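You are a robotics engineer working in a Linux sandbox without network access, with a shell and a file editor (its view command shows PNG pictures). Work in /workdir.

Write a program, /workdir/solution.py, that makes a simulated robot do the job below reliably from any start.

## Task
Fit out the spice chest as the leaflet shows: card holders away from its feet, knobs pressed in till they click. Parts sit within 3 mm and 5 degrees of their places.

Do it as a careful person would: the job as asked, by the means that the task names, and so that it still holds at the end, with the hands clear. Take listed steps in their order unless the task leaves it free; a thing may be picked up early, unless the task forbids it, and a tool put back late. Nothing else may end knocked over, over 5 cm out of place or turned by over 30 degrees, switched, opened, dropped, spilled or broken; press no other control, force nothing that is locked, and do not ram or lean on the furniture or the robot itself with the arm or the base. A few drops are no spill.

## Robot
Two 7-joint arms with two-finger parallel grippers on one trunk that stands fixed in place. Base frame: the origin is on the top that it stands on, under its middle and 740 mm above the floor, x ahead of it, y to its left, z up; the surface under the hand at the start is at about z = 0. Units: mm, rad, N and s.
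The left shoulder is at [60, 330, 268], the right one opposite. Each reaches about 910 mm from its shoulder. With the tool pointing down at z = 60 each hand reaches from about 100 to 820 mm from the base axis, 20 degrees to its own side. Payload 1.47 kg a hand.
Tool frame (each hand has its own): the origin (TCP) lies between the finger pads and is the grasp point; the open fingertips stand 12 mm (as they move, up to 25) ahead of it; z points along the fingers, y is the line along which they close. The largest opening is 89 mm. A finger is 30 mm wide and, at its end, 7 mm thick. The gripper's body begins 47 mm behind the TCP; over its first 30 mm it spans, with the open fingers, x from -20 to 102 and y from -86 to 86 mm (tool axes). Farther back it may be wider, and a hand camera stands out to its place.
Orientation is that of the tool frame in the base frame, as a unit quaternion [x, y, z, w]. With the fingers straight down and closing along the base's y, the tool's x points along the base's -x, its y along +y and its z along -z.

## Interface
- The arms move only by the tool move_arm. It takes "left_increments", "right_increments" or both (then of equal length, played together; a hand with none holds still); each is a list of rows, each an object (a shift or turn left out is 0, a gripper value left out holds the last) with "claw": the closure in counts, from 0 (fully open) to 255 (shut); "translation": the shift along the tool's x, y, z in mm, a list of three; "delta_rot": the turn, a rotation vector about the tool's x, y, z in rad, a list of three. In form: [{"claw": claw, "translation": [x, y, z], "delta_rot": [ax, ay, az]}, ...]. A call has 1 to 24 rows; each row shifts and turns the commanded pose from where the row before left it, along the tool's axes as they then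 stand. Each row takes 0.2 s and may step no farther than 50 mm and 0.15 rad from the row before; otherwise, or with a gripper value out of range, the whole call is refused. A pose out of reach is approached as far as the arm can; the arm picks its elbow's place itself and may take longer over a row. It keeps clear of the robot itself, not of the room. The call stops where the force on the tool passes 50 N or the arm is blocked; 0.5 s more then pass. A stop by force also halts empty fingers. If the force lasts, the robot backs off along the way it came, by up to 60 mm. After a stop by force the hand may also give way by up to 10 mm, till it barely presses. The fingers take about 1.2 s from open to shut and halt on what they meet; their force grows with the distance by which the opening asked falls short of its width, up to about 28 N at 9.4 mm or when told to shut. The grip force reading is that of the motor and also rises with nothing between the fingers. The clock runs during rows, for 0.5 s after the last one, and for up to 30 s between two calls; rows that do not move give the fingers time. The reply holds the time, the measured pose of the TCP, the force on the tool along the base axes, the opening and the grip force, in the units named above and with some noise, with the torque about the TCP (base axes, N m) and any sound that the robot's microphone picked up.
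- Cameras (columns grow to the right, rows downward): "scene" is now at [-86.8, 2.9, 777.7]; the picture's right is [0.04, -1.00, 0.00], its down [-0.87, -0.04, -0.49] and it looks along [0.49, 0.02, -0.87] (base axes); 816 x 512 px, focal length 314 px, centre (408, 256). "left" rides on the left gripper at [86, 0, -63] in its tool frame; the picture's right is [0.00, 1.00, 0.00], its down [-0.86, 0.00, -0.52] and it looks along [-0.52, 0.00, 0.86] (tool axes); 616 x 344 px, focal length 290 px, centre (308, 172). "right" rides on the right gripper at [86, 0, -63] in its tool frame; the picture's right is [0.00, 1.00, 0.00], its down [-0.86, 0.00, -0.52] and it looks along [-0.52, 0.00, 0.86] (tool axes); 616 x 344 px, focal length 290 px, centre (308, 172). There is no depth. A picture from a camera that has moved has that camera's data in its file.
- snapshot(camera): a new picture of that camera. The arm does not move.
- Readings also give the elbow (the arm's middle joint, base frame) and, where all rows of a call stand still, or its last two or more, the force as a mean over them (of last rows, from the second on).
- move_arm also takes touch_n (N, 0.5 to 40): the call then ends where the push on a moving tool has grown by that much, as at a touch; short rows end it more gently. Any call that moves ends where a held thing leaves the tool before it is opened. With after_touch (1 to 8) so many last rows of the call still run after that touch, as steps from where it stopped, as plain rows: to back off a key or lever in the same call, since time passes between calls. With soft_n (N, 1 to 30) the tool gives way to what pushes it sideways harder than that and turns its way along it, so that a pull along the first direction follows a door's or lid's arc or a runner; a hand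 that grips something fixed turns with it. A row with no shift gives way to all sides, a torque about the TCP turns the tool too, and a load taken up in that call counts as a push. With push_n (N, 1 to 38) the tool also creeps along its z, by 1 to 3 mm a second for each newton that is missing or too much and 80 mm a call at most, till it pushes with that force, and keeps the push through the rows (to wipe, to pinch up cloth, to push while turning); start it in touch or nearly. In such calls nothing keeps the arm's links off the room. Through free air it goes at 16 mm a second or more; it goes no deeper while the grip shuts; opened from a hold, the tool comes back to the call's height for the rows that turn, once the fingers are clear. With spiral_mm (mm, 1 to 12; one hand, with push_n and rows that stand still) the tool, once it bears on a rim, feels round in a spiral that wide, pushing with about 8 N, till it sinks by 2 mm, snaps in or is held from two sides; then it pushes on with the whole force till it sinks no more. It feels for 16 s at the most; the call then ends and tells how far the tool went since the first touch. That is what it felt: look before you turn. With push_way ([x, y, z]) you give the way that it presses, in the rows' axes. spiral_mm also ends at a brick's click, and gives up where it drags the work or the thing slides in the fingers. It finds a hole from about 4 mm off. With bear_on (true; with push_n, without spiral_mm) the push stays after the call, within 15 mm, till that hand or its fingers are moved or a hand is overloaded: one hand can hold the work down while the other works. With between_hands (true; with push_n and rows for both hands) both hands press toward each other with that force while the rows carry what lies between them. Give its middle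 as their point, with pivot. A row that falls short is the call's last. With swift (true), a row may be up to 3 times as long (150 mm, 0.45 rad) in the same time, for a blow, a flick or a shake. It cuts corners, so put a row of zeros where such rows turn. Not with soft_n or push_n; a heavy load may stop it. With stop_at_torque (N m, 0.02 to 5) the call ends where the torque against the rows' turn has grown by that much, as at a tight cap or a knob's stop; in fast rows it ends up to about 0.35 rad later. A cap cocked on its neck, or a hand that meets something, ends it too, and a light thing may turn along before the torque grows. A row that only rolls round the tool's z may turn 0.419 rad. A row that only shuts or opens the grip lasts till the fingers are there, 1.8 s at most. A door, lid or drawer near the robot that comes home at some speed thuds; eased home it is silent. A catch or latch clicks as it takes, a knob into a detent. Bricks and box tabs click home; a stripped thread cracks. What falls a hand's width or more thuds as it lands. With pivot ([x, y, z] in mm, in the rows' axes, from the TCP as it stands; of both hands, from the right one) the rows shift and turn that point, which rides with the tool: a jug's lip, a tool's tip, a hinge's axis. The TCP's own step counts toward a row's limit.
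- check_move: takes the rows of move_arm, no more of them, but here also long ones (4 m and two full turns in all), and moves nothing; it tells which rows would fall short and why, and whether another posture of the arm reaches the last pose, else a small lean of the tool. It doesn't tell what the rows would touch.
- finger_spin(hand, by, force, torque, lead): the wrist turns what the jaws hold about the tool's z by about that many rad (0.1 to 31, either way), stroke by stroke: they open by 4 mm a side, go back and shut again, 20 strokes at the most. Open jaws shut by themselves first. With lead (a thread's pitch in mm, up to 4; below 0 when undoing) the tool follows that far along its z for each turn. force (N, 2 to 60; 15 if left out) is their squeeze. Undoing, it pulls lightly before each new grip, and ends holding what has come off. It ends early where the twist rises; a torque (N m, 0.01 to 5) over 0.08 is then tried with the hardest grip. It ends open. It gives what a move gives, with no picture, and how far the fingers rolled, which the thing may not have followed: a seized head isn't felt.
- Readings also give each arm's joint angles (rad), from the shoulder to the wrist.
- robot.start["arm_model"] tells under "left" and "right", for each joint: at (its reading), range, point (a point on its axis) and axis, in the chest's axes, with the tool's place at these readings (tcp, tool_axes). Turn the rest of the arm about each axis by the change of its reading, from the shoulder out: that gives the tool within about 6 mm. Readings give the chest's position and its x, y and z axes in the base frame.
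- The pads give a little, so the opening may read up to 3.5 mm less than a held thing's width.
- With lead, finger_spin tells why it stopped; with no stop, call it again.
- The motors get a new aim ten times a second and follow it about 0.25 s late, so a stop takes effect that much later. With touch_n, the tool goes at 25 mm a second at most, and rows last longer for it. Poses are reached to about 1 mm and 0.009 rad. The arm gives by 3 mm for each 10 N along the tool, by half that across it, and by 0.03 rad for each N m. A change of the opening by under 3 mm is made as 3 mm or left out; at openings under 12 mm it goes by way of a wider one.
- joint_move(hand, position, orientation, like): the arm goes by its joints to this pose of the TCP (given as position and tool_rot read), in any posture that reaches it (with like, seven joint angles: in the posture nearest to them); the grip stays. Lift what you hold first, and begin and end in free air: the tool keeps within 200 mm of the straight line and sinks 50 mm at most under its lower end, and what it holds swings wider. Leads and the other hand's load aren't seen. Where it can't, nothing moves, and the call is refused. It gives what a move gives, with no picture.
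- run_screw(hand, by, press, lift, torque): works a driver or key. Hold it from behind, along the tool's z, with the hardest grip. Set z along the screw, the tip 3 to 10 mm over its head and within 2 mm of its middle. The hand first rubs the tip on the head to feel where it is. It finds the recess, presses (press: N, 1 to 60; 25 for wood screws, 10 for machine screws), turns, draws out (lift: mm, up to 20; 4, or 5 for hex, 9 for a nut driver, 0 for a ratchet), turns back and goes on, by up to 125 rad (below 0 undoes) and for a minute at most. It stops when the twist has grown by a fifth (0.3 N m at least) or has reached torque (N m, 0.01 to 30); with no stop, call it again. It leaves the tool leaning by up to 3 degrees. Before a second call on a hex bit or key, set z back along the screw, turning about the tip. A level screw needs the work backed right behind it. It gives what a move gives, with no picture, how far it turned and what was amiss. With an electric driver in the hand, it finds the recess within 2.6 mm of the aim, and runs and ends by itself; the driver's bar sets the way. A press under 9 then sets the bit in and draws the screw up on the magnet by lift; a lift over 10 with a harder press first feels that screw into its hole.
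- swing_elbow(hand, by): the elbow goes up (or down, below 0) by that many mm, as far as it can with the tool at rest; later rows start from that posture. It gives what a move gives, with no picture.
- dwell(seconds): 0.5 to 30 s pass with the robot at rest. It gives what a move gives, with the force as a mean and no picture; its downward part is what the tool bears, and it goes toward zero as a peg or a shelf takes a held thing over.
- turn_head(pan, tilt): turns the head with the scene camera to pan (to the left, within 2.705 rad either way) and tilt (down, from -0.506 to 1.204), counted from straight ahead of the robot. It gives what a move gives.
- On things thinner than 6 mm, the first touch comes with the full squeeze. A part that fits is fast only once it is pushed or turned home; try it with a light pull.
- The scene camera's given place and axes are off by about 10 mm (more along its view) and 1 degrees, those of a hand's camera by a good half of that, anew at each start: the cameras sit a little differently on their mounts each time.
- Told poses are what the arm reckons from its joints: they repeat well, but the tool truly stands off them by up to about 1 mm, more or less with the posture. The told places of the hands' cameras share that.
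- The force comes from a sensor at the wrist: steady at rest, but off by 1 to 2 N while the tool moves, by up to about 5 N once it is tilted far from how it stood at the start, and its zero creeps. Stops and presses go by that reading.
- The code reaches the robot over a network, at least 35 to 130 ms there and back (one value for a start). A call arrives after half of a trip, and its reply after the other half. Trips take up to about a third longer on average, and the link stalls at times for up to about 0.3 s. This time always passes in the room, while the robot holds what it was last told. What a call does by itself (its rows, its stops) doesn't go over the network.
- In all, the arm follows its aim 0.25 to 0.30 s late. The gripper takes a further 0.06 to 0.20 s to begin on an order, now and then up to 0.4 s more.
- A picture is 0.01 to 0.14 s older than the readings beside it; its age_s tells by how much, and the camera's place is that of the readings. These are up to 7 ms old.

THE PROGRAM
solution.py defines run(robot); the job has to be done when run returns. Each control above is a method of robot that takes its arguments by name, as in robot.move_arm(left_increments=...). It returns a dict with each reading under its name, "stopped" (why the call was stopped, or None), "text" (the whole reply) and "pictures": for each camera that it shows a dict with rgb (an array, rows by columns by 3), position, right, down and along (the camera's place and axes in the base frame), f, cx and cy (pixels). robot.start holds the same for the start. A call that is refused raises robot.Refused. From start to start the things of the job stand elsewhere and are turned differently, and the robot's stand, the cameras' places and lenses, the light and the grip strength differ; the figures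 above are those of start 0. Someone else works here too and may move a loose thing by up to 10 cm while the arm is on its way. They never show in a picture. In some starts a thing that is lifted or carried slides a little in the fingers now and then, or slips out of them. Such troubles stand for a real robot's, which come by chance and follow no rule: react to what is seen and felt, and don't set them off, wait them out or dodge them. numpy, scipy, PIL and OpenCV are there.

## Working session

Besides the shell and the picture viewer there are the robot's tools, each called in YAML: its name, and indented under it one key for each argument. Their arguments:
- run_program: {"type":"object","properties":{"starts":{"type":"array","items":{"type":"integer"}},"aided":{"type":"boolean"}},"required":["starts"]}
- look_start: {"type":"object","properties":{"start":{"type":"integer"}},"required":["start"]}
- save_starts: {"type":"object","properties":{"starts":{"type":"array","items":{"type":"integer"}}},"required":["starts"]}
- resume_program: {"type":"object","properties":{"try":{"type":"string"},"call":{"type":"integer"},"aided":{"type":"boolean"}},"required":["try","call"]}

Start 0 reads:
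clock: 0.0
left_position: [473.9, 403.4, 371.4]
left_tool_rot: [0.001, 1.0, 0.0, 0.0]
left_contact_force: [0.0, 0.0, 0.0]
left_torque: [0.0, 0.0, 0.0]
left_grip_width: 88.7
left_gripper_force: 0.0
left_joint angles: [-1.187, -0.307, 0.841, 1.824, 0.229, 1.525, 2.761]
left_elbow: [75.0, 264.1, 558.2]
right_position: [383.2, -82.5, 295.0]
right_tool_rot: [0.001, 1.0, 0.0, 0.001]
right_contact_force: [0.0, 0.0, 0.0]
right_torque: [0.0, 0.0, 0.0]
right_grip_width: 88.7
right_gripper_force: 0.1
right_joint angles: [0.791, -0.246, -0.122, 2.103, -0.033, 1.283, -2.457]
right_elbow: [50.0, -349.1, 565.1]
chest position: [-0.0, 0.1, 268.0]
chest axes: [[1.0, 0.0002, 0.0], [-0.0002, 1.0, 0.0], [0.0, 0.0, 1.0]]
head pan, tilt: [0.04, 1.059]
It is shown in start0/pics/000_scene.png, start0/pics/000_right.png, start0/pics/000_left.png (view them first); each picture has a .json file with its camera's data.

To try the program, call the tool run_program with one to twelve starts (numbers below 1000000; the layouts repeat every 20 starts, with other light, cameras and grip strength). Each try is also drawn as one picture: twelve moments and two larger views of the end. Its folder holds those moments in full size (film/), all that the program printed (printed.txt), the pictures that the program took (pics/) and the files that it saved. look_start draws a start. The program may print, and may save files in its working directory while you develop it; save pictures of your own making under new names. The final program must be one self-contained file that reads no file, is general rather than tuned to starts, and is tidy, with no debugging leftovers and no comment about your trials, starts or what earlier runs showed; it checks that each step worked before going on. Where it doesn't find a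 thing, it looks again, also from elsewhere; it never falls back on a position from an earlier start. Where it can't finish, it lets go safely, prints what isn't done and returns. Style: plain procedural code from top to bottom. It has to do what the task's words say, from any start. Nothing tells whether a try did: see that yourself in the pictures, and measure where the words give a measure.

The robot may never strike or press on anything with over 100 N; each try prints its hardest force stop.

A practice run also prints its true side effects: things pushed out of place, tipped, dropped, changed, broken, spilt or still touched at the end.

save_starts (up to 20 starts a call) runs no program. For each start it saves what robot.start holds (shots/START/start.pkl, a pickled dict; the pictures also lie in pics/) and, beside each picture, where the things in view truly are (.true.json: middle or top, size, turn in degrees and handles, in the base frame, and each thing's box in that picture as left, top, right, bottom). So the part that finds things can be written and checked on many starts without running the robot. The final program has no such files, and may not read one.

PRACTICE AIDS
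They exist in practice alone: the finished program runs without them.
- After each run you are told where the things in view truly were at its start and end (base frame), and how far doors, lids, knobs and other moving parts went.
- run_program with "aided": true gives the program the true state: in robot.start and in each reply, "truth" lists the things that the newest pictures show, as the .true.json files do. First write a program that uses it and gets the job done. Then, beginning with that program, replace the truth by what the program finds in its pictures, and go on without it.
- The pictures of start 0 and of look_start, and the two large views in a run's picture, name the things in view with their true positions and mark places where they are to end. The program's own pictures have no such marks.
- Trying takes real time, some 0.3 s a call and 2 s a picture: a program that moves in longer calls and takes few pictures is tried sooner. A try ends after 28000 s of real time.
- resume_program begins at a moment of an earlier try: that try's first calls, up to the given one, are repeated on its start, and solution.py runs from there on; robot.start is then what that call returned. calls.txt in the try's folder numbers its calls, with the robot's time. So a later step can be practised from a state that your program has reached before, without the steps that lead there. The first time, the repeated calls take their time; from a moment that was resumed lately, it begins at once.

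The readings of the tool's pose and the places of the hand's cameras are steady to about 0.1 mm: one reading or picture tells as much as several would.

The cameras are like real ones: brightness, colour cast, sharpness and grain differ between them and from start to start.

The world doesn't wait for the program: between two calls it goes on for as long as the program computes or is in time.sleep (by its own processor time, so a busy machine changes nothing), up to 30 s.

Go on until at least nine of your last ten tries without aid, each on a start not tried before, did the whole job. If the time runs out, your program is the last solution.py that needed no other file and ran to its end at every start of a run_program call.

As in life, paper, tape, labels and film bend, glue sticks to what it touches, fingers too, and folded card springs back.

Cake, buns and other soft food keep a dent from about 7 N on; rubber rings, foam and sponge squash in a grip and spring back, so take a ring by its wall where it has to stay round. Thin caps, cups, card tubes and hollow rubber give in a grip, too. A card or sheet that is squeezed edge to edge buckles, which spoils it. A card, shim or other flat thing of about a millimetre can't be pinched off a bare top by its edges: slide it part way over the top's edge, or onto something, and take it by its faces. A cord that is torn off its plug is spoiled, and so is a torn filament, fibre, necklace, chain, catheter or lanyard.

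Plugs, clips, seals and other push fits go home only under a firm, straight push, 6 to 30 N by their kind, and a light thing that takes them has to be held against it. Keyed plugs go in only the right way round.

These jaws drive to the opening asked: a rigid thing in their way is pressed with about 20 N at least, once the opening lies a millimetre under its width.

```bash
cd /workdir; ls -laR . | head -60; cat start0/pics/*.json; nproc; free -g; python3 -c "import numpy, scipy, cv2, PIL; print(numpy.__version__, scipy.__version__, cv2.__version__, PIL.__version__)"; python3 --version
```

```text
.:
total 16
drwxr-xr-x  4 agent agent 4096 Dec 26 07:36 .
drwxr-xr-x 22 root  root  4096 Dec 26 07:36 ..
drwxr-xr-x  2 agent agent 4096 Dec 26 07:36 pics
drwxr-xr-x  3 agent agent 4096 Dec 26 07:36 start0

./pics:
total 8
drwxr-xr-x 2 agent agent 4096 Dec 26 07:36 .
drwxr-xr-x 4 agent agent 4096 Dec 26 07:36 ..

./start0:
total 12
drwxr-xr-x 3 agent agent 4096 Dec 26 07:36 .
drwxr-xr-x 4 agent agent 4096 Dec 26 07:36 ..
drwxr-xr-x 2 agent agent 4096 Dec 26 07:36 pics

./start0/pics:
total 1264
drwxr-xr-x 2 agent agent   4096 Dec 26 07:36 .
drwxr-xr-x 3 agent agent   4096 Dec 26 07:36 ..
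-rw-r--r-- 1 agent agent    194 Jan  1  1970 000_left.json
-rw-r--r-- 1 agent agent 341617 Jan  1  1970 000_left.png
-rw-r--r-- 1 agent agent    194 Jan  1  1970 000_right.json
-rw-r--r-- 1 agent agent 296428 Jan  1  1970 000_right.png
-rw-r--r-- 1 agent agent    190 Jan  1  1970 000_scene.json
-rw-r--r-- 1 agent agent 627262 Jan  1  1970 000_scene.png
{"position": [387.2, 402.9, 435.1], "right": [0.0012, 1.0, -0.0006], "down": [0.8548, -0.0008, 0.5189], "along": [0.5189, -0.0011, -0.8548], "f": 290.0, "cx": 308.0, "cy": 172.0, "age_s": 0.031}{"position": [296.8, -82.4, 358.9], "right": [0.0012, 1.0, -0.0017], "down": [0.8545, -0.0002, 0.5194], "along": [0.5194, -0.0021, -0.8545], "f": 290.0, "cx": 308.0, "cy": 172.0, "age_s": 0.035}{"position": [-86.8, 2.9, 777.7], "right": [0.0407, -0.9992, 0.0], "down": [-0.871, -0.0355, -0.49], "along": [0.4896, 0.0199, -0.8717], "f": 314.4, "cx": 408.0, "cy": 256.0, "age_s": 0.038}2
               total        used        free      shared  buff/cache   available
Mem:               3           0           3           0           0           3
Swap:              0           0           0
2.3.5 1.16.1 4.12.0 12.3.0
Python 3.13.15
```

View /workdir/start0/pics/000_scene.png

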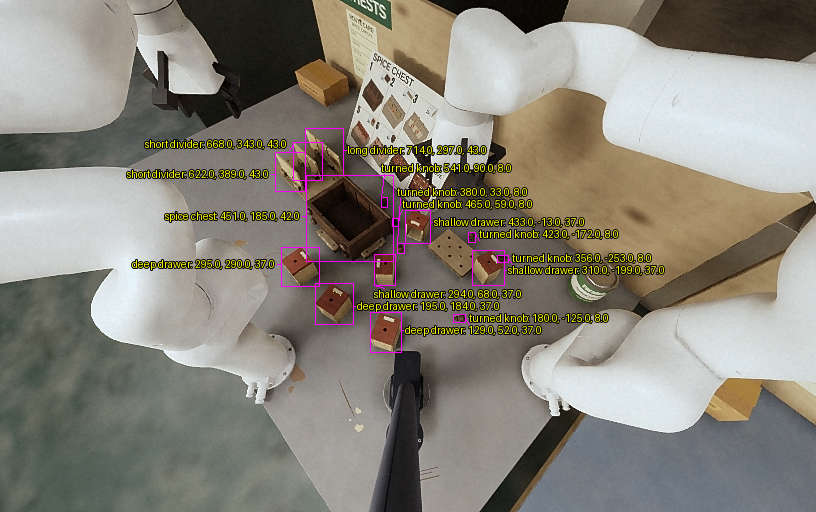

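View /workdir/start0/pics/000_right.png

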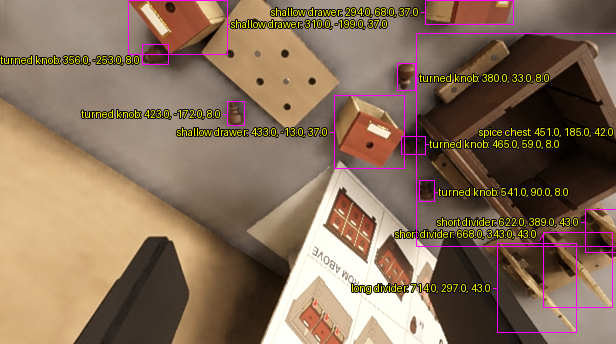

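View /workdir/start0/pics/000_left.png

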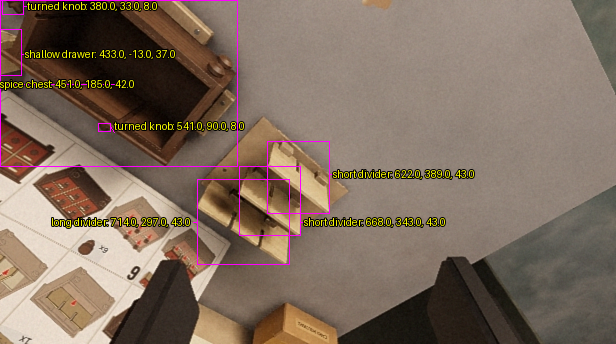

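save_starts:
  starts: [0,1,2,3,4,5,6,7,8,9,10,11,12,13,14,15,16,17,18,19]

```text
shots/0: start.pkl, pics/000_scene.true.json, pics/000_right.true.json, pics/000_left.true.json
shots/1: start.pkl, pics/000_scene.true.json, pics/000_right.true.json, pics/000_left.true.json
shots/2: start.pkl, pics/000_scene.true.json, pics/000_right.true.json, pics/000_left.true.json
shots/3: start.pkl, pics/000_scene.true.json, pics/000_right.true.json, pics/000_left.true.json
shots/4: start.pkl, pics/000_scene.true.json, pics/000_right.true.json, pics/000_left.true.json
shots/5: start.pkl, pics/000_scene.true.json, pics/000_right.true.json, pics/000_left.true.json
shots/6: start.pkl, pics/000_scene.true.json, pics/000_right.true.json, pics/000_left.true.json
shots/7: start.pkl, pics/000_scene.true.json, pics/000_right.true.json, pics/000_left.true.json
shots/8: start.pkl, pics/000_scene.true.json, pics/000_right.true.json, pics/000_left.true.json
shots/9: start.pkl, pics/000_scene.true.json, pics/000_right.true.json, pics/000_left.true.json
shots/10: start.pkl, pics/000_scene.true.json, pics/000_right.true.json, pics/000_left.true.json
shots/11: start.pkl, pics/000_scene.true.json, pics/000_right.true.json, pics/000_left.true.json
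shots/12: start.pkl, pics/000_scene.true.json, pics/000_right.true.json, pics/000_left.true.json
shots/13: start.pkl, pics/000_scene.true.json, pics/000_right.true.json, pics/000_left.true.json
shots/14: start.pkl, pics/000_scene.true.json, pics/000_right.true.json, pics/000_left.true.json
shots/15: start.pkl, pics/000_scene.true.json, pics/000_right.true.json, pics/000_left.true.json
shots/16: start.pkl, pics/000_scene.true.json, pics/000_right.true.json, pics/000_left.true.json
shots/17: start.pkl, pics/000_scene.true.json, pics/000_right.true.json, pics/000_left.true.json
shots/18: start.pkl, pics/000_scene.true.json, pics/000_right.true.json, pics/000_left.true.json
shots/19: start.pkl, pics/000_scene.true.json, pics/000_right.true.json, pics/000_left.true.json
```

look_start:
  start: 1

```text
clock: 0.0
left_position: [484.1, 301.8, 305.6]
left_tool_rot: [0.0, 1.0, 0.0, 0.001]
left_contact_force: [0.0, 0.0, 0.0]
left_torque: [0.0, 0.0, 0.0]
left_grip_width: 88.8
left_gripper_force: 0.1
left_joint angles: [1.669, -0.817, -1.131, 1.962, -0.721, 1.595, -2.464]
left_elbow: [125.9, 522.9, 485.0]
right_position: [381.4, -89.0, 346.6]
right_tool_rot: [0.0, 1.0, 0.0, 0.0]
right_contact_force: [0.0, 0.0, 0.0]
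right_torque: [0.0, 0.0, 0.0]
right_grip_width: 88.8
right_gripper_force: 0.1
right_joint angles: [0.822, -0.262, -0.152, 1.97, -0.04, 1.431, -2.461]
right_elbow: [48.0, -354.0, 564.2]
chest position: [0.1, -0.1, 267.8]
chest axes: [[1.0, 0.0, 0.0], [0.0, 1.0, 0.0], [0.0, 0.0, 1.0]]
head pan, tilt: [-0.005, 1.04]
pictures: runs/002_start1/pics/000_scene.png, runs/002_start1/pics/000_right.png, runs/002_start1/pics/000_left.png
```

```bash
cd /workdir; ls -R shots/0 runs; cat shots/0/pics/000_scene.true.json; python3 -c "
import pickle
d=pickle.load(open('shots/0/start.pkl','rb'))
for k,v in d.items():
    if k!='pictures': print(k, ':', v)
    else:
        for c in v: print(c, {a:b for a,b in v[c].items() if a!='rgb'})
"
```

```text
runs:
002_start1

runs/002_start1:
pics

runs/002_start1/pics:
000_left.json
000_left.png
000_right.json
000_right.png
000_scene.json
000_scene.png

shots/0:
pics
start.pkl

shots/0/pics:
000_left.json
000_left.png
000_left.true.json
000_right.json
000_right.png
000_right.true.json
000_scene.json
000_scene.png
000_scene.true.json
{"time_s": 0.0, "things": [{"name": "long divider", "centre": [714.0, 297.0, 43.0], "size": [180.0, 6.0, 74.0], "yaw": -135.0, "tilt": 0, "foot_top_z": [6.0, 81.0], "box": [305, 128, 343, 175]}, {"name": "short divider", "centre": [622.0, 389.0, 43.0], "size": [120.0, 6.0, 74.0], "yaw": -135.0, "tilt": 0, "foot_top_z": [6.0, 81.0], "box": [275, 152, 305, 191]}, {"name": "short divider", "centre": [668.0, 343.0, 43.0], "size": [120.0, 6.0, 74.0], "yaw": -135.0, "tilt": 0, "foot_top_z": [6.0, 81.0], "box": [293, 142, 322, 180]}, {"name": "deep drawer", "centre": [295.0, 290.0, 37.0], "size": [53.0, 61.0, 75.0], "yaw": -136.0, "tilt": 0, "foot_top_z": [0.0, 75.0], "box": [281, 247, 319, 286]}, {"name": "deep drawer",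 "centre": [195.0, 184.0, 37.0], "size": [53.0, 61.0, 75.0], "yaw": -120.0, "tilt": 0, "foot_top_z": [0.0, 75.0], "box": [315, 283, 353, 324]}, {"name": "deep drawer", "centre": [129.0, 52.0, 37.0], "size": [53.0, 61.0, 75.0], "yaw": -106.0, "tilt": 0, "foot_top_z": [0.0, 75.0], "box": [370, 312, 401, 352]}, {"name": "shallow drawer", "centre": [310.0, -199.0, 37.0], "size": [53.0, 45.0, 75.0], "yaw": -149.0, "tilt": 0, "foot_top_z": [0.0, 75.0], "box": [472, 250, 504, 285]}, {"name": "shallow drawer", "centre": [294.0, 68.0, 37.0], "size": [53.0, 45.0, 75.0], "yaw": 0.0, "tilt": 0, "foot_top_z": [0.0, 75.0], "box": [374, 254, 395, 285]}, {"name": "shallow drawer", "centre": [433.0, -13.0, 37.0], "size": [53.0, 45.0, 75.0], "yaw": 65.0, "tilt": 0, "foot_top_z": [0.0, 75.0], "box": [405, 210, 430, 243]}, {"name": "turned knob", "centre": [541.0, 90.0, 8.0], "size": [19.0, 19.0, 30.0], "yaw": 148.0, "tilt": 76, "foot_top_z": [-7.0, 23.0], "box": [381, 197, 387, 207]}, {"name": "turned knob", "centre": [356.0, -253.0, 8.0], "size": [19.0, 19.0, 30.0], "yaw": -22.0, "tilt": 76, "foot_top_z": [-7.0, 23.0], "box": [497, 255, 508, 262]}, {"name": "turned knob", "centre": [180.0, -125.0, 8.0], "size": [19.0, 19.0, 30.0], "yaw": 42.0, "tilt": 76, "foot_top_z": [-7.0, 23.0], "box": [453, 314, 465, 322]}, {"name": "turned knob", "centre": [465.0, 59.0, 8.0], "size": [19.0, 19.0, 30.0], "yaw": 165.0, "tilt": 76, "foot_top_z": [-7.0, 23.0], "box": [392, 218, 398, 226]}, {"name": "turned knob", "centre": [423.0, -172.0, 8.0], "size": [19.0, 19.0, 30.0], "yaw": -123.0, "tilt": 76, "foot_top_z": [-7.0, 23.0], "box": [468, 232, 475, 242]}, {"name": "turned knob", "centre": [380.0, 33.0, 8.0], "size": [19.0, 19.0, 30.0], "yaw": 55.0, "tilt": 76, "foot_top_z": [-7.0, 23.0], "box": [397, 243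, 404, 253]}, {"name": "spice chest", "centre": [451.0, 185.0, 42.0], "size": [210.0, 156.0, 84.0], "yaw": -135.0, "tilt": 0, "foot_top_z": [0.0, 84.0], "box": [306, 175, 393, 261]}]}stopped : None
text : clock: 0.0
left_position: [473.9, 403.4, 371.4]
left_tool_rot: [0.001, 1.0, 0.0, 0.0]
left_contact_force: [0.0, 0.0, 0.0]
left_torque: [0.0, 0.0, 0.0]
left_grip_width: 88.7
left_gripper_force: 0.0
left_joint angles: [-1.187, -0.307, 0.841, 1.824, 0.229, 1.525, 2.761]
left_elbow: [75.0, 264.1, 558.2]
right_position: [383.2, -82.5, 295.0]
right_tool_rot: [0.001, 1.0, 0.0, 0.001]
right_contact_force: [0.0, 0.0, 0.0]
right_torque: [0.0, 0.0, 0.0]
right_grip_width: 88.7
right_gripper_force: 0.1
right_joint angles: [0.791, -0.246, -0.122, 2.103, -0.033, 1.283, -2.457]
right_elbow: [50.0, -349.1, 565.1]
chest position: [-0.0, 0.1, 268.0]
chest axes: [[1.0, 0.0002, 0.0], [-0.0002, 1.0, 0.0], [0.0, 0.0, 1.0]]
head pan, tilt: [0.04, 1.059]
clock : 0.0
left_position : [473.9, 403.4, 371.4]
left_tool_rot : [0.001, 1.0, 0.0, 0.0]
left_contact_force : [0.0, 0.0, 0.0]
left_torque : [0.0, 0.0, 0.0]
left_grip_width : 88.7
left_gripper_force : 0.0
left_joint angles : [-1.187, -0.307, 0.841, 1.824, 0.229, 1.525, 2.761]
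left_elbow : [75.0, 264.1, 558.2]
right_position : [383.2, -82.5, 295.0]
right_tool_rot : [0.001, 1.0, 0.0, 0.001]
right_contact_force : [0.0, 0.0, 0.0]
right_torque : [0.0, 0.0, 0.0]
right_grip_width : 88.7
right_gripper_force : 0.1
right_joint angles : [0.791, -0.246, -0.122, 2.103, -0.033, 1.283, -2.457]
right_elbow : [50.0, -349.1, 565.1]
chest position : [-0.0, 0.1, 268.0]
chest axes : [[1.0, 0.0002, 0.0], [-0.0002, 1.0, 0.0], [0.0, 0.0, 1.0]]
head pan, tilt : [0.04, 1.059]
scene {'position': array([-86.8,   2.9, 777.7]), 'right': array([ 0.0407, -0.9992,  0.    ]), 'down': array([-0.871 , -0.0355, -0.49  ]), 'along': array([ 0.4896,  0.0199, -0.8717]), 'f': 314.4, 'cx': 408.0, 'cy': 256.0, 'age_s': 0.038}
right {'position': array([296.8, -82.4, 358.9]), 'right': array([ 0.0012,  1.    , -0.0017]), 'down': array([ 8.545e-01, -2.000e-04,  5.194e-01]), 'along': array([ 0.5194, -0.0021, -0.8545]), 'f': 290.0, 'cx': 308.0, 'cy': 172.0, 'age_s': 0.035}
left {'position': array([387.2, 402.9, 435.1]), 'right': array([ 1.2e-03,  1.0e+00, -6.0e-04]), 'down': array([ 8.548e-01, -8.000e-04,  5.189e-01]), 'along': array([ 0.5189, -0.0011, -0.8548]), 'f': 290.0, 'cx': 308.0, 'cy': 172.0, 'age_s': 0.031}
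arm_model : {'left': {'at': [-1.1863, -0.30788, 0.84212, 1.82439, 0.22811, 1.52594, 2.76076], 'range': [[-3.05433, 3.05433], [-2.02458, 2.05949], [-3.05433, 3.05433], [-0.05236, 3.15905], [-3.05433, 3.05433], [-1.65806, 3.10669], [-3.05433, 3.05433]], 'point': [[60.0, 330.0, 0.0], [60.0, 330.0, 0.0], [26.7, 247.7, 279.3], [75.5, 263.9, 289.9], [403.0, 375.2, 350.3], [403.0, 375.2, 350.3], [473.7, 403.4, 253.4]], 'axis': [[0.0, 0.0, -1.0], [-0.927, 0.3751, 0.0], [0.1137, 0.2809, -0.953], [-0.3507, 0.9088, 0.2261], [-0.9283, -0.3691, 0.0438], [-0.3695, 0.9292, 0.0002], [-0.0009, -0.0005, 1.0]], 'slides': [False, False, False, False, False, False, False], 'tcp': [473.8, 403.4, 103.6], 'tool_axes': [[-1.0, 0.0023, -0.0009], [0.0023, 1.0, 0.0005], [0.0009, 0.0005, -1.0]]}, 'right': {'at': [0.79081, -0.24609, -0.122, 2.10312, -0.03264, 1.28212, -2.45777], 'range': [[-3.05433, 3.05433], [-2.02458, 2.05949], [-3.05433, 3.05433], [-0.05236, 3.15905], [-3.05433, 3.05433], [-1.65806, 3.10669], [-3.05433, 3.05433]], 'point': [[60.0, -330.0, 0.0], [60.0, -330.0, 0.0], [9.8, -380.7, 284.2], [49.9, -349.3, 296.9], [323.6, -130.5, 274.0], [323.6, -130.5, 274.0], [382.8, -82.7, 177.0]], 'axis': [[0.0, 0.0, 1.0], [-0.7109, 0.7033, 0.0], [-0.1713, -0.1732, 0.9699], [-0.6226, 0.782, 0.0297], [0.7449, 0.6038, -0.2838], [-0.6301, 0.7765, -0.0016], [0.0017, -0.0007, -1.0]], 'slides': [False, False, False, False, False, False, False], 'tcp': [383.0, -82.8, 27.2], 'tool_axes': [[-1.0, 0.0021, -0.0017], [0.0021, 1.0, -0.0007], [0.0017, -0.0007, -1.0]]}}
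```

View /workdir/runs/002_start1/pics/000_scene.png

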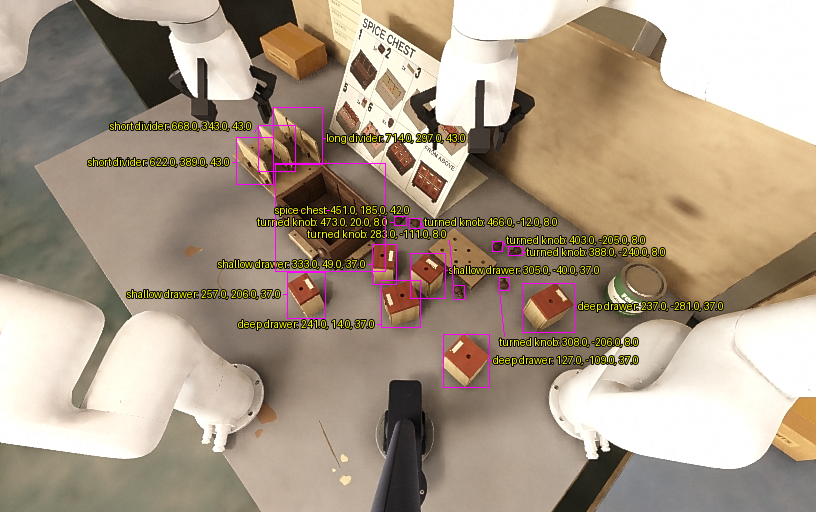

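```bash
cd /workdir; python3 -c "
import json,pickle
for s in range(20):
    th={}
    d=pickle.load(open(f'shots/{s}/start.pkl','rb'))
    print('---',s,d['left_position'],d['right_position'],d['head pan, tilt'],d['pictures']['scene']['position'],d['pictures']['scene']['f'],d['pictures']['left']['f'],d['pictures']['right']['f'])
    for c in ['scene','left','right']:
        for t in json.load(open(f'shots/{s}/pics/000_{c}.true.json'))['things']:
            th[(t['name'],tuple(t['centre']))]=t
    by={}
    for k,t in th.items(): by.setdefault(t['name'],[]).append((int(t['centre'][0]),int(t['centre'][1]),int(t['yaw']))+((t['tilt'],) if t['tilt'] not in (0,76) else ()))
    for k in sorted(by): print('  ',k,by[k])
"
python3 -c "
from PIL import Image
W=Image.new('RGB',(4*480,5*340))
for s in range(20):
    im=Image.open(f'/workdir/shots/{s}/pics/000_scene.png').crop((180,40,660,380))
    W.paste(im,((s%4)*480,(s//4)*340))
W.save('/workdir/pics/all.png')
"
```

```text
--- 0 [473.9, 403.4, 371.4] [383.2, -82.5, 295.0] [0.04, 1.059] [-86.8   2.9 777.7] 314.4 290.0 290.0
   deep drawer [(295, 290, -136), (195, 184, -120), (129, 52, -106)]
   long divider [(714, 297, -135)]
   shallow drawer [(310, -199, -149), (294, 68, 0), (433, -13, 65)]
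   short divider [(622, 389, -135), (668, 343, -135)]
   spice chest [(451, 185, -135)]
   turned knob [(541, 90, 148), (356, -253, -22), (180, -125, 42), (465, 59, 165), (423, -172, -123), (380, 33, 55)]
--- 1 [484.1, 301.8, 305.6] [381.4, -89.0, 346.6] [-0.005, 1.04] [-8.53e+01 -4.00e-01  7.79e+02] 400.9 290.0 290.0
   deep drawer [(127, -109, -43), (241, 14, 21), (237, -281, -150)]
   long divider [(714, 297, -135)]
   shallow drawer [(333, 49, 177), (305, -40, -132), (257, 206, -143)]
   short divider [(622, 389, -135), (668, 343, -135)]
   spice chest [(451, 185, -135)]
   turned knob [(466, -12, 2), (403, -205, -87), (388, -240, 65), (283, -111, 160), (473, 20, -91), (308, -206, -44)]
--- 2 [376.1, 269.6, 303.1] [386.6, -60.2, 302.2] [0.021, 1.049] [-86.    1.5 778.3] 306.9 290.0 290.0
   deep drawer [(526, -139, -158), (599, -30, 88), (847, 216, -87)]
   leaflet [(394, 341, 2)]
   long divider [(135, 145, 0)]
   shallow drawer [(683, 316, 11), (785, -86, -4), (760, 16, 133)]
   short divider [(135, 15, 0), (135, 80, 0)]
   turned knob [(390, 167, -86), (561, 186, 169), (762, 163, 18), (291, 198, 153), (677, 126, 66), (842, 124, 84)]
--- 3 [406.1, 291.3, 289.8] [452.8, -95.9, 276.3] [0.089, 1.04] [-85.6   6.6 778.9] 333.2 290.0 290.0
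   deep drawer [(623, 25, 72), (725, 10, -173), (878, 169, 72)]
   leaflet [(352, 333, -1)]
   long divider [(135, 145, 0)]
   shallow drawer [(299, 157, -4), (791, 218, -94), (710, 90, -4)]
   short divider [(135, 15, 0), (135, 80, 0)]
   turned knob [(609, -76, -45), (769, 279, -19), (857, 58, 54), (579, 122, 62), (708, -50, 36), (638, -40, 173)]
--- 4 [446.0, 240.8, 312.2] [364.6, -143.1, 323.5] [0.03, 1.031] [-84.6   2.2 779.7] 332.6 290.0 290.0
   deep drawer [(236, 37, 92), (407, -255, 117), (153, -132, 50)]
   long divider [(714, 297, -135)]
   shallow drawer [(393, 5, -113), (321, 76, -42), (267, 261, -58)]
   short divider [(622, 389, -135), (668, 343, -135)]
   spice chest [(451, 185, -135)]
   turned knob [(317, -251, 27), (192, -19, 52), (478, -145, -121), (268, -179, -29), (290, -126, -57, 79), (237, -63, 121)]
--- 5 [335.5, 201.4, 346.9] [327.1, -330.8, 357.1] [0.112, 1.072] [-88.2   8.  776.6] 342.5 290.0 290.0
   deep drawer [(140, 142, 108), (137, -33, 131), (278, -3, 146)]
   long divider [(643, 297, -135)]
   shallow drawer [(174, -109, 142), (80, -227, 150), (380, -241, -132)]
   short divider [(552, 389, -135), (598, 343, -135)]
   spice chest [(380, 185, -135)]
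   turned knob [(213, -161, 170), (404, -139, -104), (206, 73, 72), (354, -149, 12), (62, -130, 112), (358, 14, -9)]
--- 6 [341.6, 489.6, 376.0] [390.6, 25.1, 371.2] [0.466, 1.131] [-99.8  30.3 772.5] 351.6 290.0 290.0
   deep drawer [(289, 107, -88), (92, 107, -68), (144, -179, -131)]
   leaflet [(537, 357, -91)]
   long divider [(345, 565, -90)]
   shallow drawer [(388, 357, 94), (218, 25, -73), (420, -162, -132)]
   short divider [(280, 565, -90)]
   spice chest [(238, 300, -90)]
   turned knob [(416, -17, -74), (113, 200, 115), (386, 106, 148), (436, -81, -67), (505, 52, -22), (355, 168, 64)]
--- 7 [396.0, 238.6, 269.5] [434.0, -330.6, 270.3] [0.035, 1.114] [-91.3   2.4 773.7] 354.7 290.0 290.0
   deep drawer [(586, 8, 25), (568, -146, -157), (832, -85, -62)]
   leaflet [(360, 326, -2)]
   long divider [(135, 145, 0)]
   shallow drawer [(677, 332, 7), (565, 110, 105), (716, 8, -33)]
   short divider [(135, 15, 0), (135, 80, 0)]
   turned knob [(514, -74, -71), (811, 203, -140), (763, 246, 78), (649, 105, -65), (826, 159, 103), (538, 187, 175)]
--- 8 [328.3, 213.1, 352.7] [379.7, -96.4, 312.8] [0.112, 1.059] [-87.3   8.2 777.6] 335.4 290.0 290.0
   deep drawer [(208, 240, 85), (188, 30, -27), (108, -135, -150)]
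   long divider [(679, 332, -135)]
   shallow drawer [(466, 43, 47), (295, 55, 71), (125, 95, 146)]
   short divider [(587, 424, -135), (633, 378, -135)]
   spice chest [(416, 221, -135)]
   turned knob [(367, -162, -87), (236, -75, -85), (419, -162, 71), (386, -199, -137), (334, -219, -156), (261, -191, -105)]
--- 9 [478.6, 417.7, 323.9] [317.4, -39.8, 370.8] [0.115, 1.058] [-87.2   8.3 777.7] 355.2 290.0 290.0
   deep drawer [(209, 236, -77), (182, 116, 5), (110, -206, -45)]
   long divider [(643, 297, -135)]
   shallow drawer [(498, 122, -31), (120, -2, 17), (407, -293, 156)]
   short divider [(551, 389, -135), (597, 343, -135)]
   spice chest [(380, 185, -135)]
   turned knob [(292, 0, -136), (331, 52, 176), (84, -101, -164), (172, -45, -16), (338, -170, -172), (447, 80, 37)]
--- 10 [502.7, 345.1, 283.4] [433.8, -330.4, 283.4] [-0.028, 1.072] [-87.8  -2.1 776.7] 328.4 290.0 290.0
   deep drawer [(497, -134, 77), (689, -83, -22), (791, -50, -18)]
   leaflet [(361, 318, 0)]
   long divider [(135, 145, 0)]
   shallow drawer [(765, 320, 17), (725, 102, -107), (815, 96, -87)]
   short divider [(135, 15, 0), (135, 80, 0)]
   spice chest [(400, 38, 0)]
   turned knob [(668, 113, 142), (672, 256, 57), (356, 153, 175), (614, 5, 18), (589, 155, 104)]
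--- 11 [467.8, 254.5, 285.5] [348.8, -177.7, 327.6] [0.084, 1.03] [-84.6   6.3 779.9] 350.9 290.0 290.0
   deep drawer [(395, -166, 109), (768, 364, 162), (747, -57, 14)]
   leaflet [(366, 333, 3)]
   long divider [(135, 145, 0)]
   shallow drawer [(558, -100, 19), (839, 116, -56), (568, -17, 55)]
   short divider [(135, 15, 0), (135, 80, 0)]
   turned knob [(410, -76, -160), (551, 104, -154), (583, 191, 41), (811, 210, -45), (683, 285, 122), (398, 186, 174)]
--- 12 [387.8, 331.7, 323.7] [319.6, -28.3, 368.5] [0.192, 1.058] [-88.   14.  777.7] 366.9 290.0 290.0
   deep drawer [(302, 99, -127), (502, 43, -145), (390, -224, -61)]
   long divider [(714, 297, -135)]
   shallow drawer [(268, 287, -170), (101, -98, -21), (313, -20, -131)]
   short divider [(622, 389, -135), (668, 343, -135)]
   spice chest [(451, 185, -135)]
   turned knob [(424, 34, 53), (299, -199, 166), (189, 55, 127), (177, -20, -98), (359, 39, -101), (233, 117, 10)]
--- 13 [467.5, 323.9, 313.2] [388.1, -52.9, 288.7] [0.08, 1.038] [-85.3   5.9 779.2] 320.6 290.0 290.0
   deep drawer [(301, 79, -131), (247, 18, -136), (120, 7, -127)]
   long divider [(714, 297, -135)]
   shallow drawer [(236, 207, -46), (302, -52, -135), (374, -275, -54)]
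   short divider [(622, 389, -135), (668, 343, -135)]
   spice chest [(451, 185, -135)]
   turned knob [(213, -140, -40), (465, -173, -108), (417, -31, -144), (344, -20, -39), (277, -103, -45), (366, 43, -49)]
--- 14 [418.0, 199.5, 340.1] [438.8, -145.7, 282.3] [0.021, 0.998] [-82.1   1.6 782.1] 389.2 290.0 290.0
   deep drawer [(305, 55, -132), (240, 142, 150), (209, -102, 148)]
   long divider [(714, 297, -135)]
   shallow drawer [(424, -19, -115), (415, -283, 25), (298, -60, 75)]
   short divider [(622, 389, -135), (668, 343, -135)]
   spice chest [(451, 185, -135)]
   turned knob [(254, -9, -177), (210, 19, 125), (496, 73, -27), (340, -202, -92), (346, -254, 27), (276, -147, 30)]
--- 15 [398.3, 236.2, 338.3] [382.3, -85.9, 337.3] [0.122, 1.018] [-84.    9.2 780.8] 398.6 290.0 290.0
   deep drawer [(322, 77, -141), (264, -43, 33), (154, 215, -96)]
   long divider [(714, 297, -135)]
   shallow drawer [(358, 9, -139), (509, -149, 70), (326, -258, -145)]
   short divider [(622, 389, -135), (668, 343, -135)]
   spice chest [(451, 185, -135)]
   turned knob [(441, 21, -64), (161, -160, -69), (221, -99, 28), (218, -172, -73), (307, -186, -87), (462, -21, -56)]
--- 16 [367.7, 281.3, 338.6] [389.9, -29.5, 320.5] [-0.059, 1.084] [-88.9  -4.1 775.8] 324.9 290.0 290.0
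   deep drawer [(533, -157, 61), (841, 229, 105), (680, -72, 161)]
   leaflet [(363, 328, -2)]
   long divider [(135, 145, 0)]
   shallow drawer [(538, 169, -12), (650, 59, -163), (563, 34, 16)]
   short divider [(135, 15, 0), (135, 80, 0)]
   turned knob [(644, 279, 136), (777, 20, 117), (859, 104, 61), (302, 180, 55), (437, 153, -4), (580, 99, 89)]
--- 17 [363.2, 286.3, 342.1] [549.7, -330.2, 342.7] [0.192, 1.038] [-86.5  14.2 779.1] 329.7 290.0 290.0
   deep drawer [(606, -143, -78), (623, -36, 10), (823, 234, 137)]
   leaflet [(373, 336, 8)]
   long divider [(135, 145, 0)]
   shallow drawer [(592, 110, -99), (664, 367, 158), (675, 102, -150)]
   short divider [(135, 15, 0), (135, 80, 0)]
   turned knob [(641, 292, -17), (798, 90, -44), (692, -47, 57), (742, 105, 99), (770, 16, 3), (517, 152, 16)]
--- 18 [406.4, 220.8, 283.1] [453.1, -92.3, 272.5] [0.161, 1.035] [-85.8  12.  779.5] 401.4 290.0 290.0
   deep drawer [(199, 43, -144), (321, 68, 161), (154, -32, -123)]
   long divider [(714, 297, -135)]
   shallow drawer [(305, -37, -59), (434, -224, -31), (243, -102, -51)]
   short divider [(622, 389, -135), (668, 343, -135)]
   spice chest [(451, 185, -135)]
   turned knob [(300, -248, -136), (250, 109, -101), (280, 167, -145), (591, 168, 5), (556, 117, 149), (142, -148, -156)]
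--- 19 [425.8, 427.1, 318.2] [462.0, 30.3, 306.4] [0.031, 1.061] [-87.    2.3 777.4] 340.5 290.0 290.0
   deep drawer [(180, 249, 164), (196, 3, -59), (95, -138, -32)]
   long divider [(714, 297, -135)]
   shallow drawer [(618, 162, 58), (402, 12, -121), (247, -100, 160)]
   short divider [(622, 389, -135), (668, 343, -135)]
   spice chest [(451, 185, -135)]
   turned knob [(298, 43, 65), (287, -227, -166), (379, -239, 11), (282, 182, 149), (337, -50, -65), (313, -196, -97)]
```

View /workdir/pics/all.png

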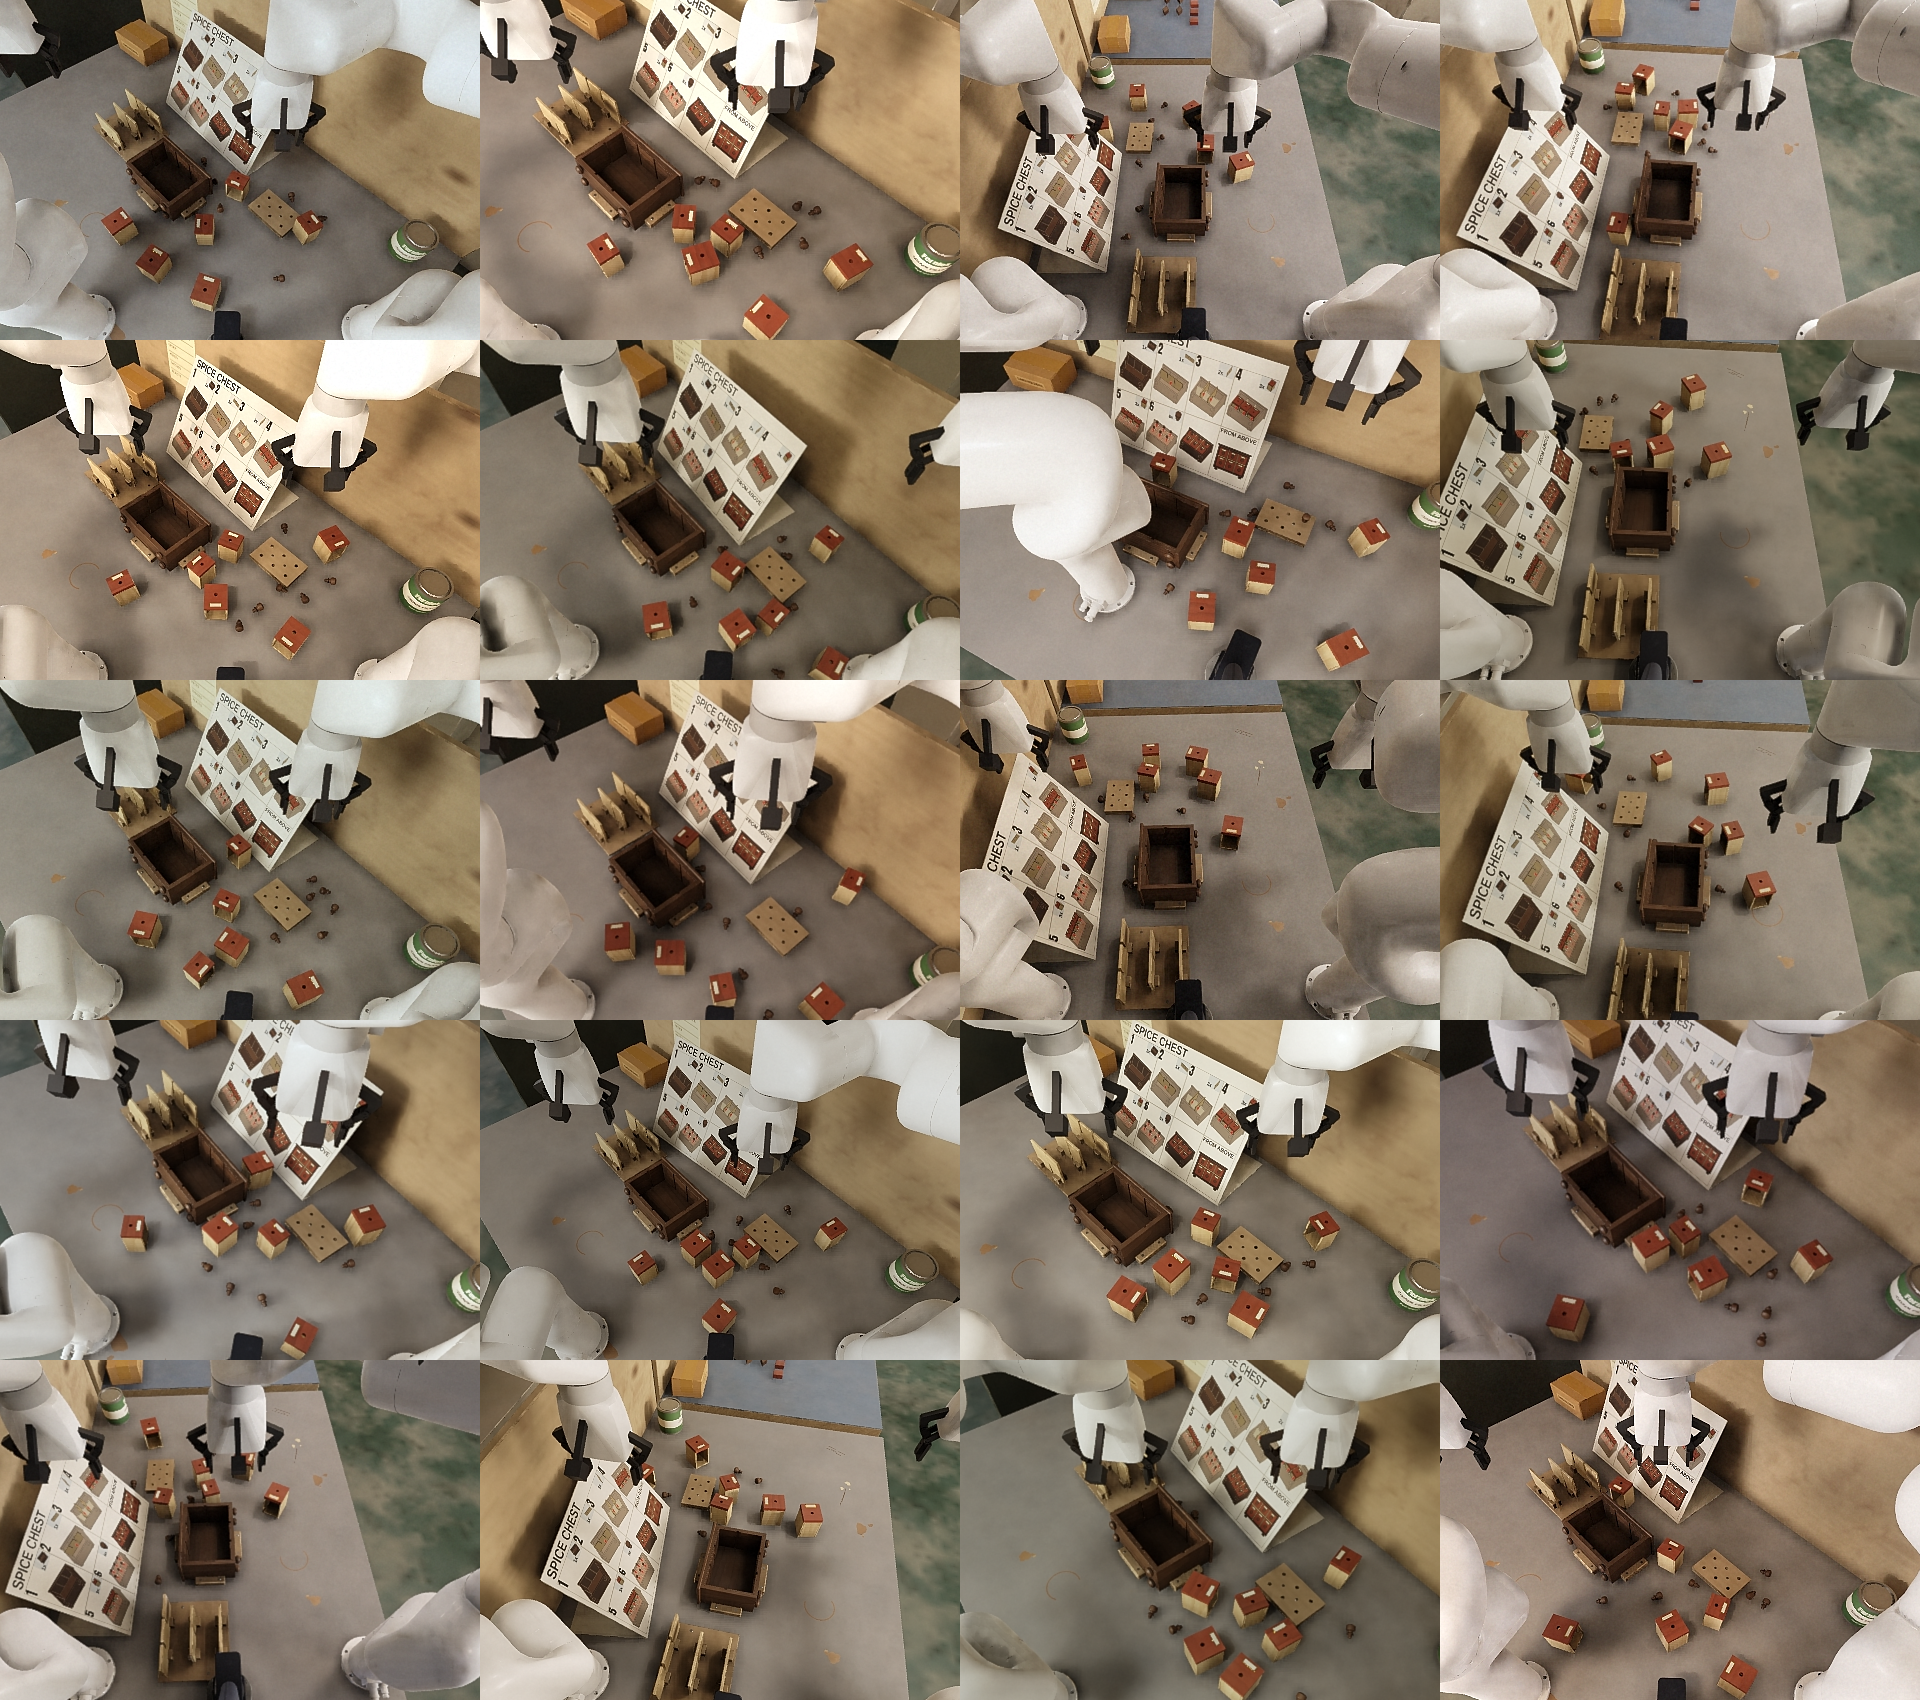

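```bash
mkdir -p /workdir/dev; cd /workdir; cat > dev/base0.py <<'EOF'
import numpy as np, time, os, sys
from scipy.spatial.transform import Rotation as Rot
S={}
def note(r):
    S['r']=r
    return r
def pose(h):
    r=S['r']; return np.array(r[h+'_position'],float), Rot.from_quat(r[h+'_tool_rot']).as_matrix()
def down(yaw):
    c,s=np.cos(yaw),np.sin(yaw)
    return np.array([[c,s,0],[s,-c,0],[0,0,-1.]])
def rows_to(p0,R0,p1,R1,step=45,astep=0.14):
    rv=Rot.from_matrix(R0.T@R1).as_rotvec()
    n=int(max(1,np.ceil(np.linalg.norm(p1-p0)/step),np.ceil(np.linalg.norm(rv)/astep)))
    out=[];R=R0
    for i in range(n):
        out.append({'translation':(R.T@(p1-p0)/n).tolist(),'delta_rot':(rv/n).tolist()})
        R=R@Rot.from_rotvec(rv/n).as_matrix()
    return out
def go(robot,h,p,R,claw=None,**k):
    p0,R0=pose(h)
    rows=rows_to(p0,R0,np.array(p,float),R)
    if claw is not None: rows[0]['claw']=claw
    for i in range(0,len(rows),24):
        r=note(robot.move_arm(**{h+'_increments':rows[i:i+24]},**k))
    p1,R1=pose(h)
    print(h,'go',np.round(p,1),'err',np.round(p1-p,1),np.round(Rot.from_matrix(R1@R.T).as_rotvec(),3),r['stopped'],r[h+'_joint angles'],r['clock'],list(r['pictures']))
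    return r
CAM=np.array([86,0,-63.])
def cam_pose(target,dirn,dist,up):
    a=np.array(dirn,float);a/=np.linalg.norm(a)
    d=-np.array(up,float);d-=a*(a@d);d/=np.linalg.norm(d)
    r=np.cross(d,a)
    C=np.array([r,d,a]).T
    T=np.array([[0,1,0],[-0.8545,0,-0.5194],[-0.5194,0,0.8545]]).T
    R=C@T.T
    return np.array(target)-a*dist-R@CAM,R
EOF
cat dev/base0.py > solution.py; cat >> solution.py <<'EOF'
def run(robot):
    note(robot.start)
    print(os.getcwd(), sys.version, os.cpu_count(), [m for m in dir(robot) if not m.startswith('_')])
    print(robot.start.get('truth'))
    go(robot,'right',[300,-330,330],down(np.pi))
    n=np.array([-0.707,0.707,0])
    c=np.array([676,15,100.])
    # tool x toward the leaflet's front side
    Rl=down(np.radians(135))
    go(robot,'left',[480,215,330],Rl)
    r=robot.snapshot(camera='left'); print(r['text'])
    d=-n*0.75+np.array([0,0,-0.66])
    p,R=cam_pose(c+[0,0,20],d,270,[0,0,1])
    go(robot,'left',p,R)
    robot.snapshot(camera='left')
    robot.snapshot(camera='scene')
EOF
```

```text
(no output)
```

run_program:
  starts: [0]
  aided: true

```text
start 0: the program ran to its end; ended at 8 s after 6 calls; force stops 0; side effects: none; picture: runs/003_start0/film.png
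truly, at the start (base frame, mm): long divider middle [714.0, 297.0, 43.0], turned -135.0 degrees; short divider middle [622.0, 389.0, 43.0], turned -135.0 degrees; short divider middle [668.0, 343.0, 43.0], turned -135.0 degrees; deep drawer middle [295.0, 290.0, 37.0], turned -136.0 degrees; deep drawer middle [195.0, 184.0, 37.0], turned -120.0 degrees; deep drawer middle [129.0, 52.0, 37.0], turned -106.0 degrees; shallow drawer middle [310.0, -199.0, 37.0], turned -149.0 degrees; shallow drawer middle [294.0, 68.0, 37.0], turned 0.0 degrees; shallow drawer middle [433.0, -13.0, 37.0], turned 65.0 degrees; turned knob middle [541.0, 90.0, 8.0], turned 148.0 degrees; turned knob middle [356.0, -253.0, 8.0], turned -22.0 degrees; turned knob middle [180.0, -125.0, 8.0], turned 42.0 degrees; turned knob middle [465.0, 59.0, 8.0], turned 165.0 degrees; turned knob middle [423.0, -172.0, 8.0], turned -123.0 degrees; turned knob middle [380.0, 33.0, 8.0], turned 55.0 degrees; spice chest middle [451.0, 185.0, 42.0], turned -135.0 degrees
truly, at the end (base frame, mm): long divider middle [714.0, 297.0, 43.0], turned -135.0 degrees; deep drawer middle [295.0, 290.0, 37.0], turned -136.0 degrees; deep drawer middle [195.0, 184.0, 37.0], turned -120.0 degrees; deep drawer middle [129.0, 52.0, 37.0], turned -106.0 degrees; shallow drawer middle [310.0, -199.0, 37.0], turned -149.0 degrees; shallow drawer middle [294.0, 68.0, 37.0], turned 0.0 degrees; shallow drawer middle [433.0, -13.0, 37.0], turned 65.0 degrees; turned knob middle [541.0, 90.0, 8.0], turned 148.0 degrees; turned knob middle [356.0, -253.0, 8.0], turned -22.0 degrees; turned knob middle [180.0, -125.0, 8.0], turned 42.0 degrees; turned knob middle [465.0, 59.0, 8.0], turned 165.0 degrees; turned knob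 middle [423.0, -172.0, 8.0], turned -123.0 degrees; turned knob middle [380.0, 33.0, 8.0], turned 55.0 degrees; spice chest middle [451.0, 185.0, 42.0], turned -135.0 degrees; leaflet middle [712.0, 33.0, 133.0], turned -138.0 degrees; grain filler tin middle [276.0, -460.0, 45.0], turned -111.0 degrees
[6.0, 81.0]}, {'name': 'short divider', 'centre': [622.0, 389.0, 43.0], 'size': [120.0, 6.0, 74.0], 'yaw': -135.0, 'tilt': 0, 'foot_top_z': [6.0, 81.0]}, {'name': 'short divider', 'centre': [668.0, 343.0, 43.0], 'size': [120.0, 6.0, 74.0], 'yaw': -135.0, 'tilt': 0, 'foot_top_z': [6.0, 81.0]}, {'name': 'deep drawer', 'centre': [295.0, 290.0, 37.0], 'size': [53.0, 61.0, 75.0], 'yaw': -136.0, 'tilt': 0, 'foot_top_z': [0.0, 75.0]}, {'name': 'deep drawer', 'centre': [195.0, 184.0, 37.0], 'size': [53.0, 61.0, 75.0], 'yaw': -120.0, 'tilt': 0, 'foot_top_z': [0.0, 75.0]}, {'name': 'deep drawer', 'centre': [129.0, 52.0, 37.0], 'size': [53.0, 61.0, 75.0], 'yaw': -106.0, 'tilt': 0, 'foot_top_z': [0.0, 75.0]}, {'name': 'shallow drawer', 'centre': [310.0, -199.0, 37.0], 'size': [53.0, 45.0, 75.0], 'yaw': -149.0, 'tilt': 0, 'foot_top_z': [0.0, 75.0]}, {'name': 'shallow drawer', 'centre': [294.0, 68.0, 37.0], 'size': [53.0, 45.0, 75.0], 'yaw': 0.0, 'tilt': 0, 'foot_top_z': [0.0, 75.0]}, {'name': 'shallow drawer', 'centre': [433.0, -13.0, 37.0], 'size': [53.0, 45.0, 75.0], 'yaw': 65.0, 'tilt': 0, 'foot_top_z': [0.0, 75.0]}, {'name': 'turned knob', 'centre': [541.0, 90.0, 8.0], 'size': [19.0, 19.0, 30.0], 'yaw': 148.0, 'tilt': 76, 'foot_top_z': [-7.0, 23.0]}, {'name': 'turned knob', 'centre': [356.0, -253.0, 8.0], 'size': [19.0, 19.0, 30.0], 'yaw': -22.0, 'tilt': 76, 'foot_top_z': [-7.0, 23.0]}, {'name': 'turned knob', 'centre': [180.0, -125.0, 8.0], 'size': [19.0, 19.0, 30.0], 'yaw': 42.0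, 'tilt': 76, 'foot_top_z': [-7.0, 23.0]}, {'name': 'turned knob', 'centre': [465.0, 59.0, 8.0], 'size': [19.0, 19.0, 30.0], 'yaw': 165.0, 'tilt': 76, 'foot_top_z': [-7.0, 23.0]}, {'name': 'turned knob', 'centre': [423.0, -172.0, 8.0], 'size': [19.0, 19.0, 30.0], 'yaw': -123.0, 'tilt': 76, 'foot_top_z': [-7.0, 23.0]}, {'name': 'turned knob', 'centre': [380.0, 33.0, 8.0], 'size': [19.0, 19.0, 30.0], 'yaw': 55.0, 'tilt': 76, 'foot_top_z': [-7.0, 23.0]}, {'name': 'spice chest', 'centre': [451.0, 185.0, 42.0], 'size': [210.0, 156.0, 84.0], 'yaw': -135.0, 'tilt': 0, 'foot_top_z': [0.0, 84.0]}]
right go [ 300 -330  330] err [ 0.7 -0.5  1.5] [-0.    -0.002 -0.002] None [0.586, -0.902, -0.346, 2.396, -0.271, 1.613, -2.784] 2.6 []
left go [480 215 330] err [ 0.2  0.  -0.1] [ 0.001  0.002 -0.   ] None [-0.92, -0.318, 1.019, 1.899, 0.274, 1.421, 2.391] 4.4 []
taken
left go [565.9 125.1 202.7] err [-42.7  42.   62.3] [ 0.701 -0.705 -1.18 ] None [1.148, 0.941, -1.698, 1.953, 1.592, 2.185, 3.06] 8.1 []
```

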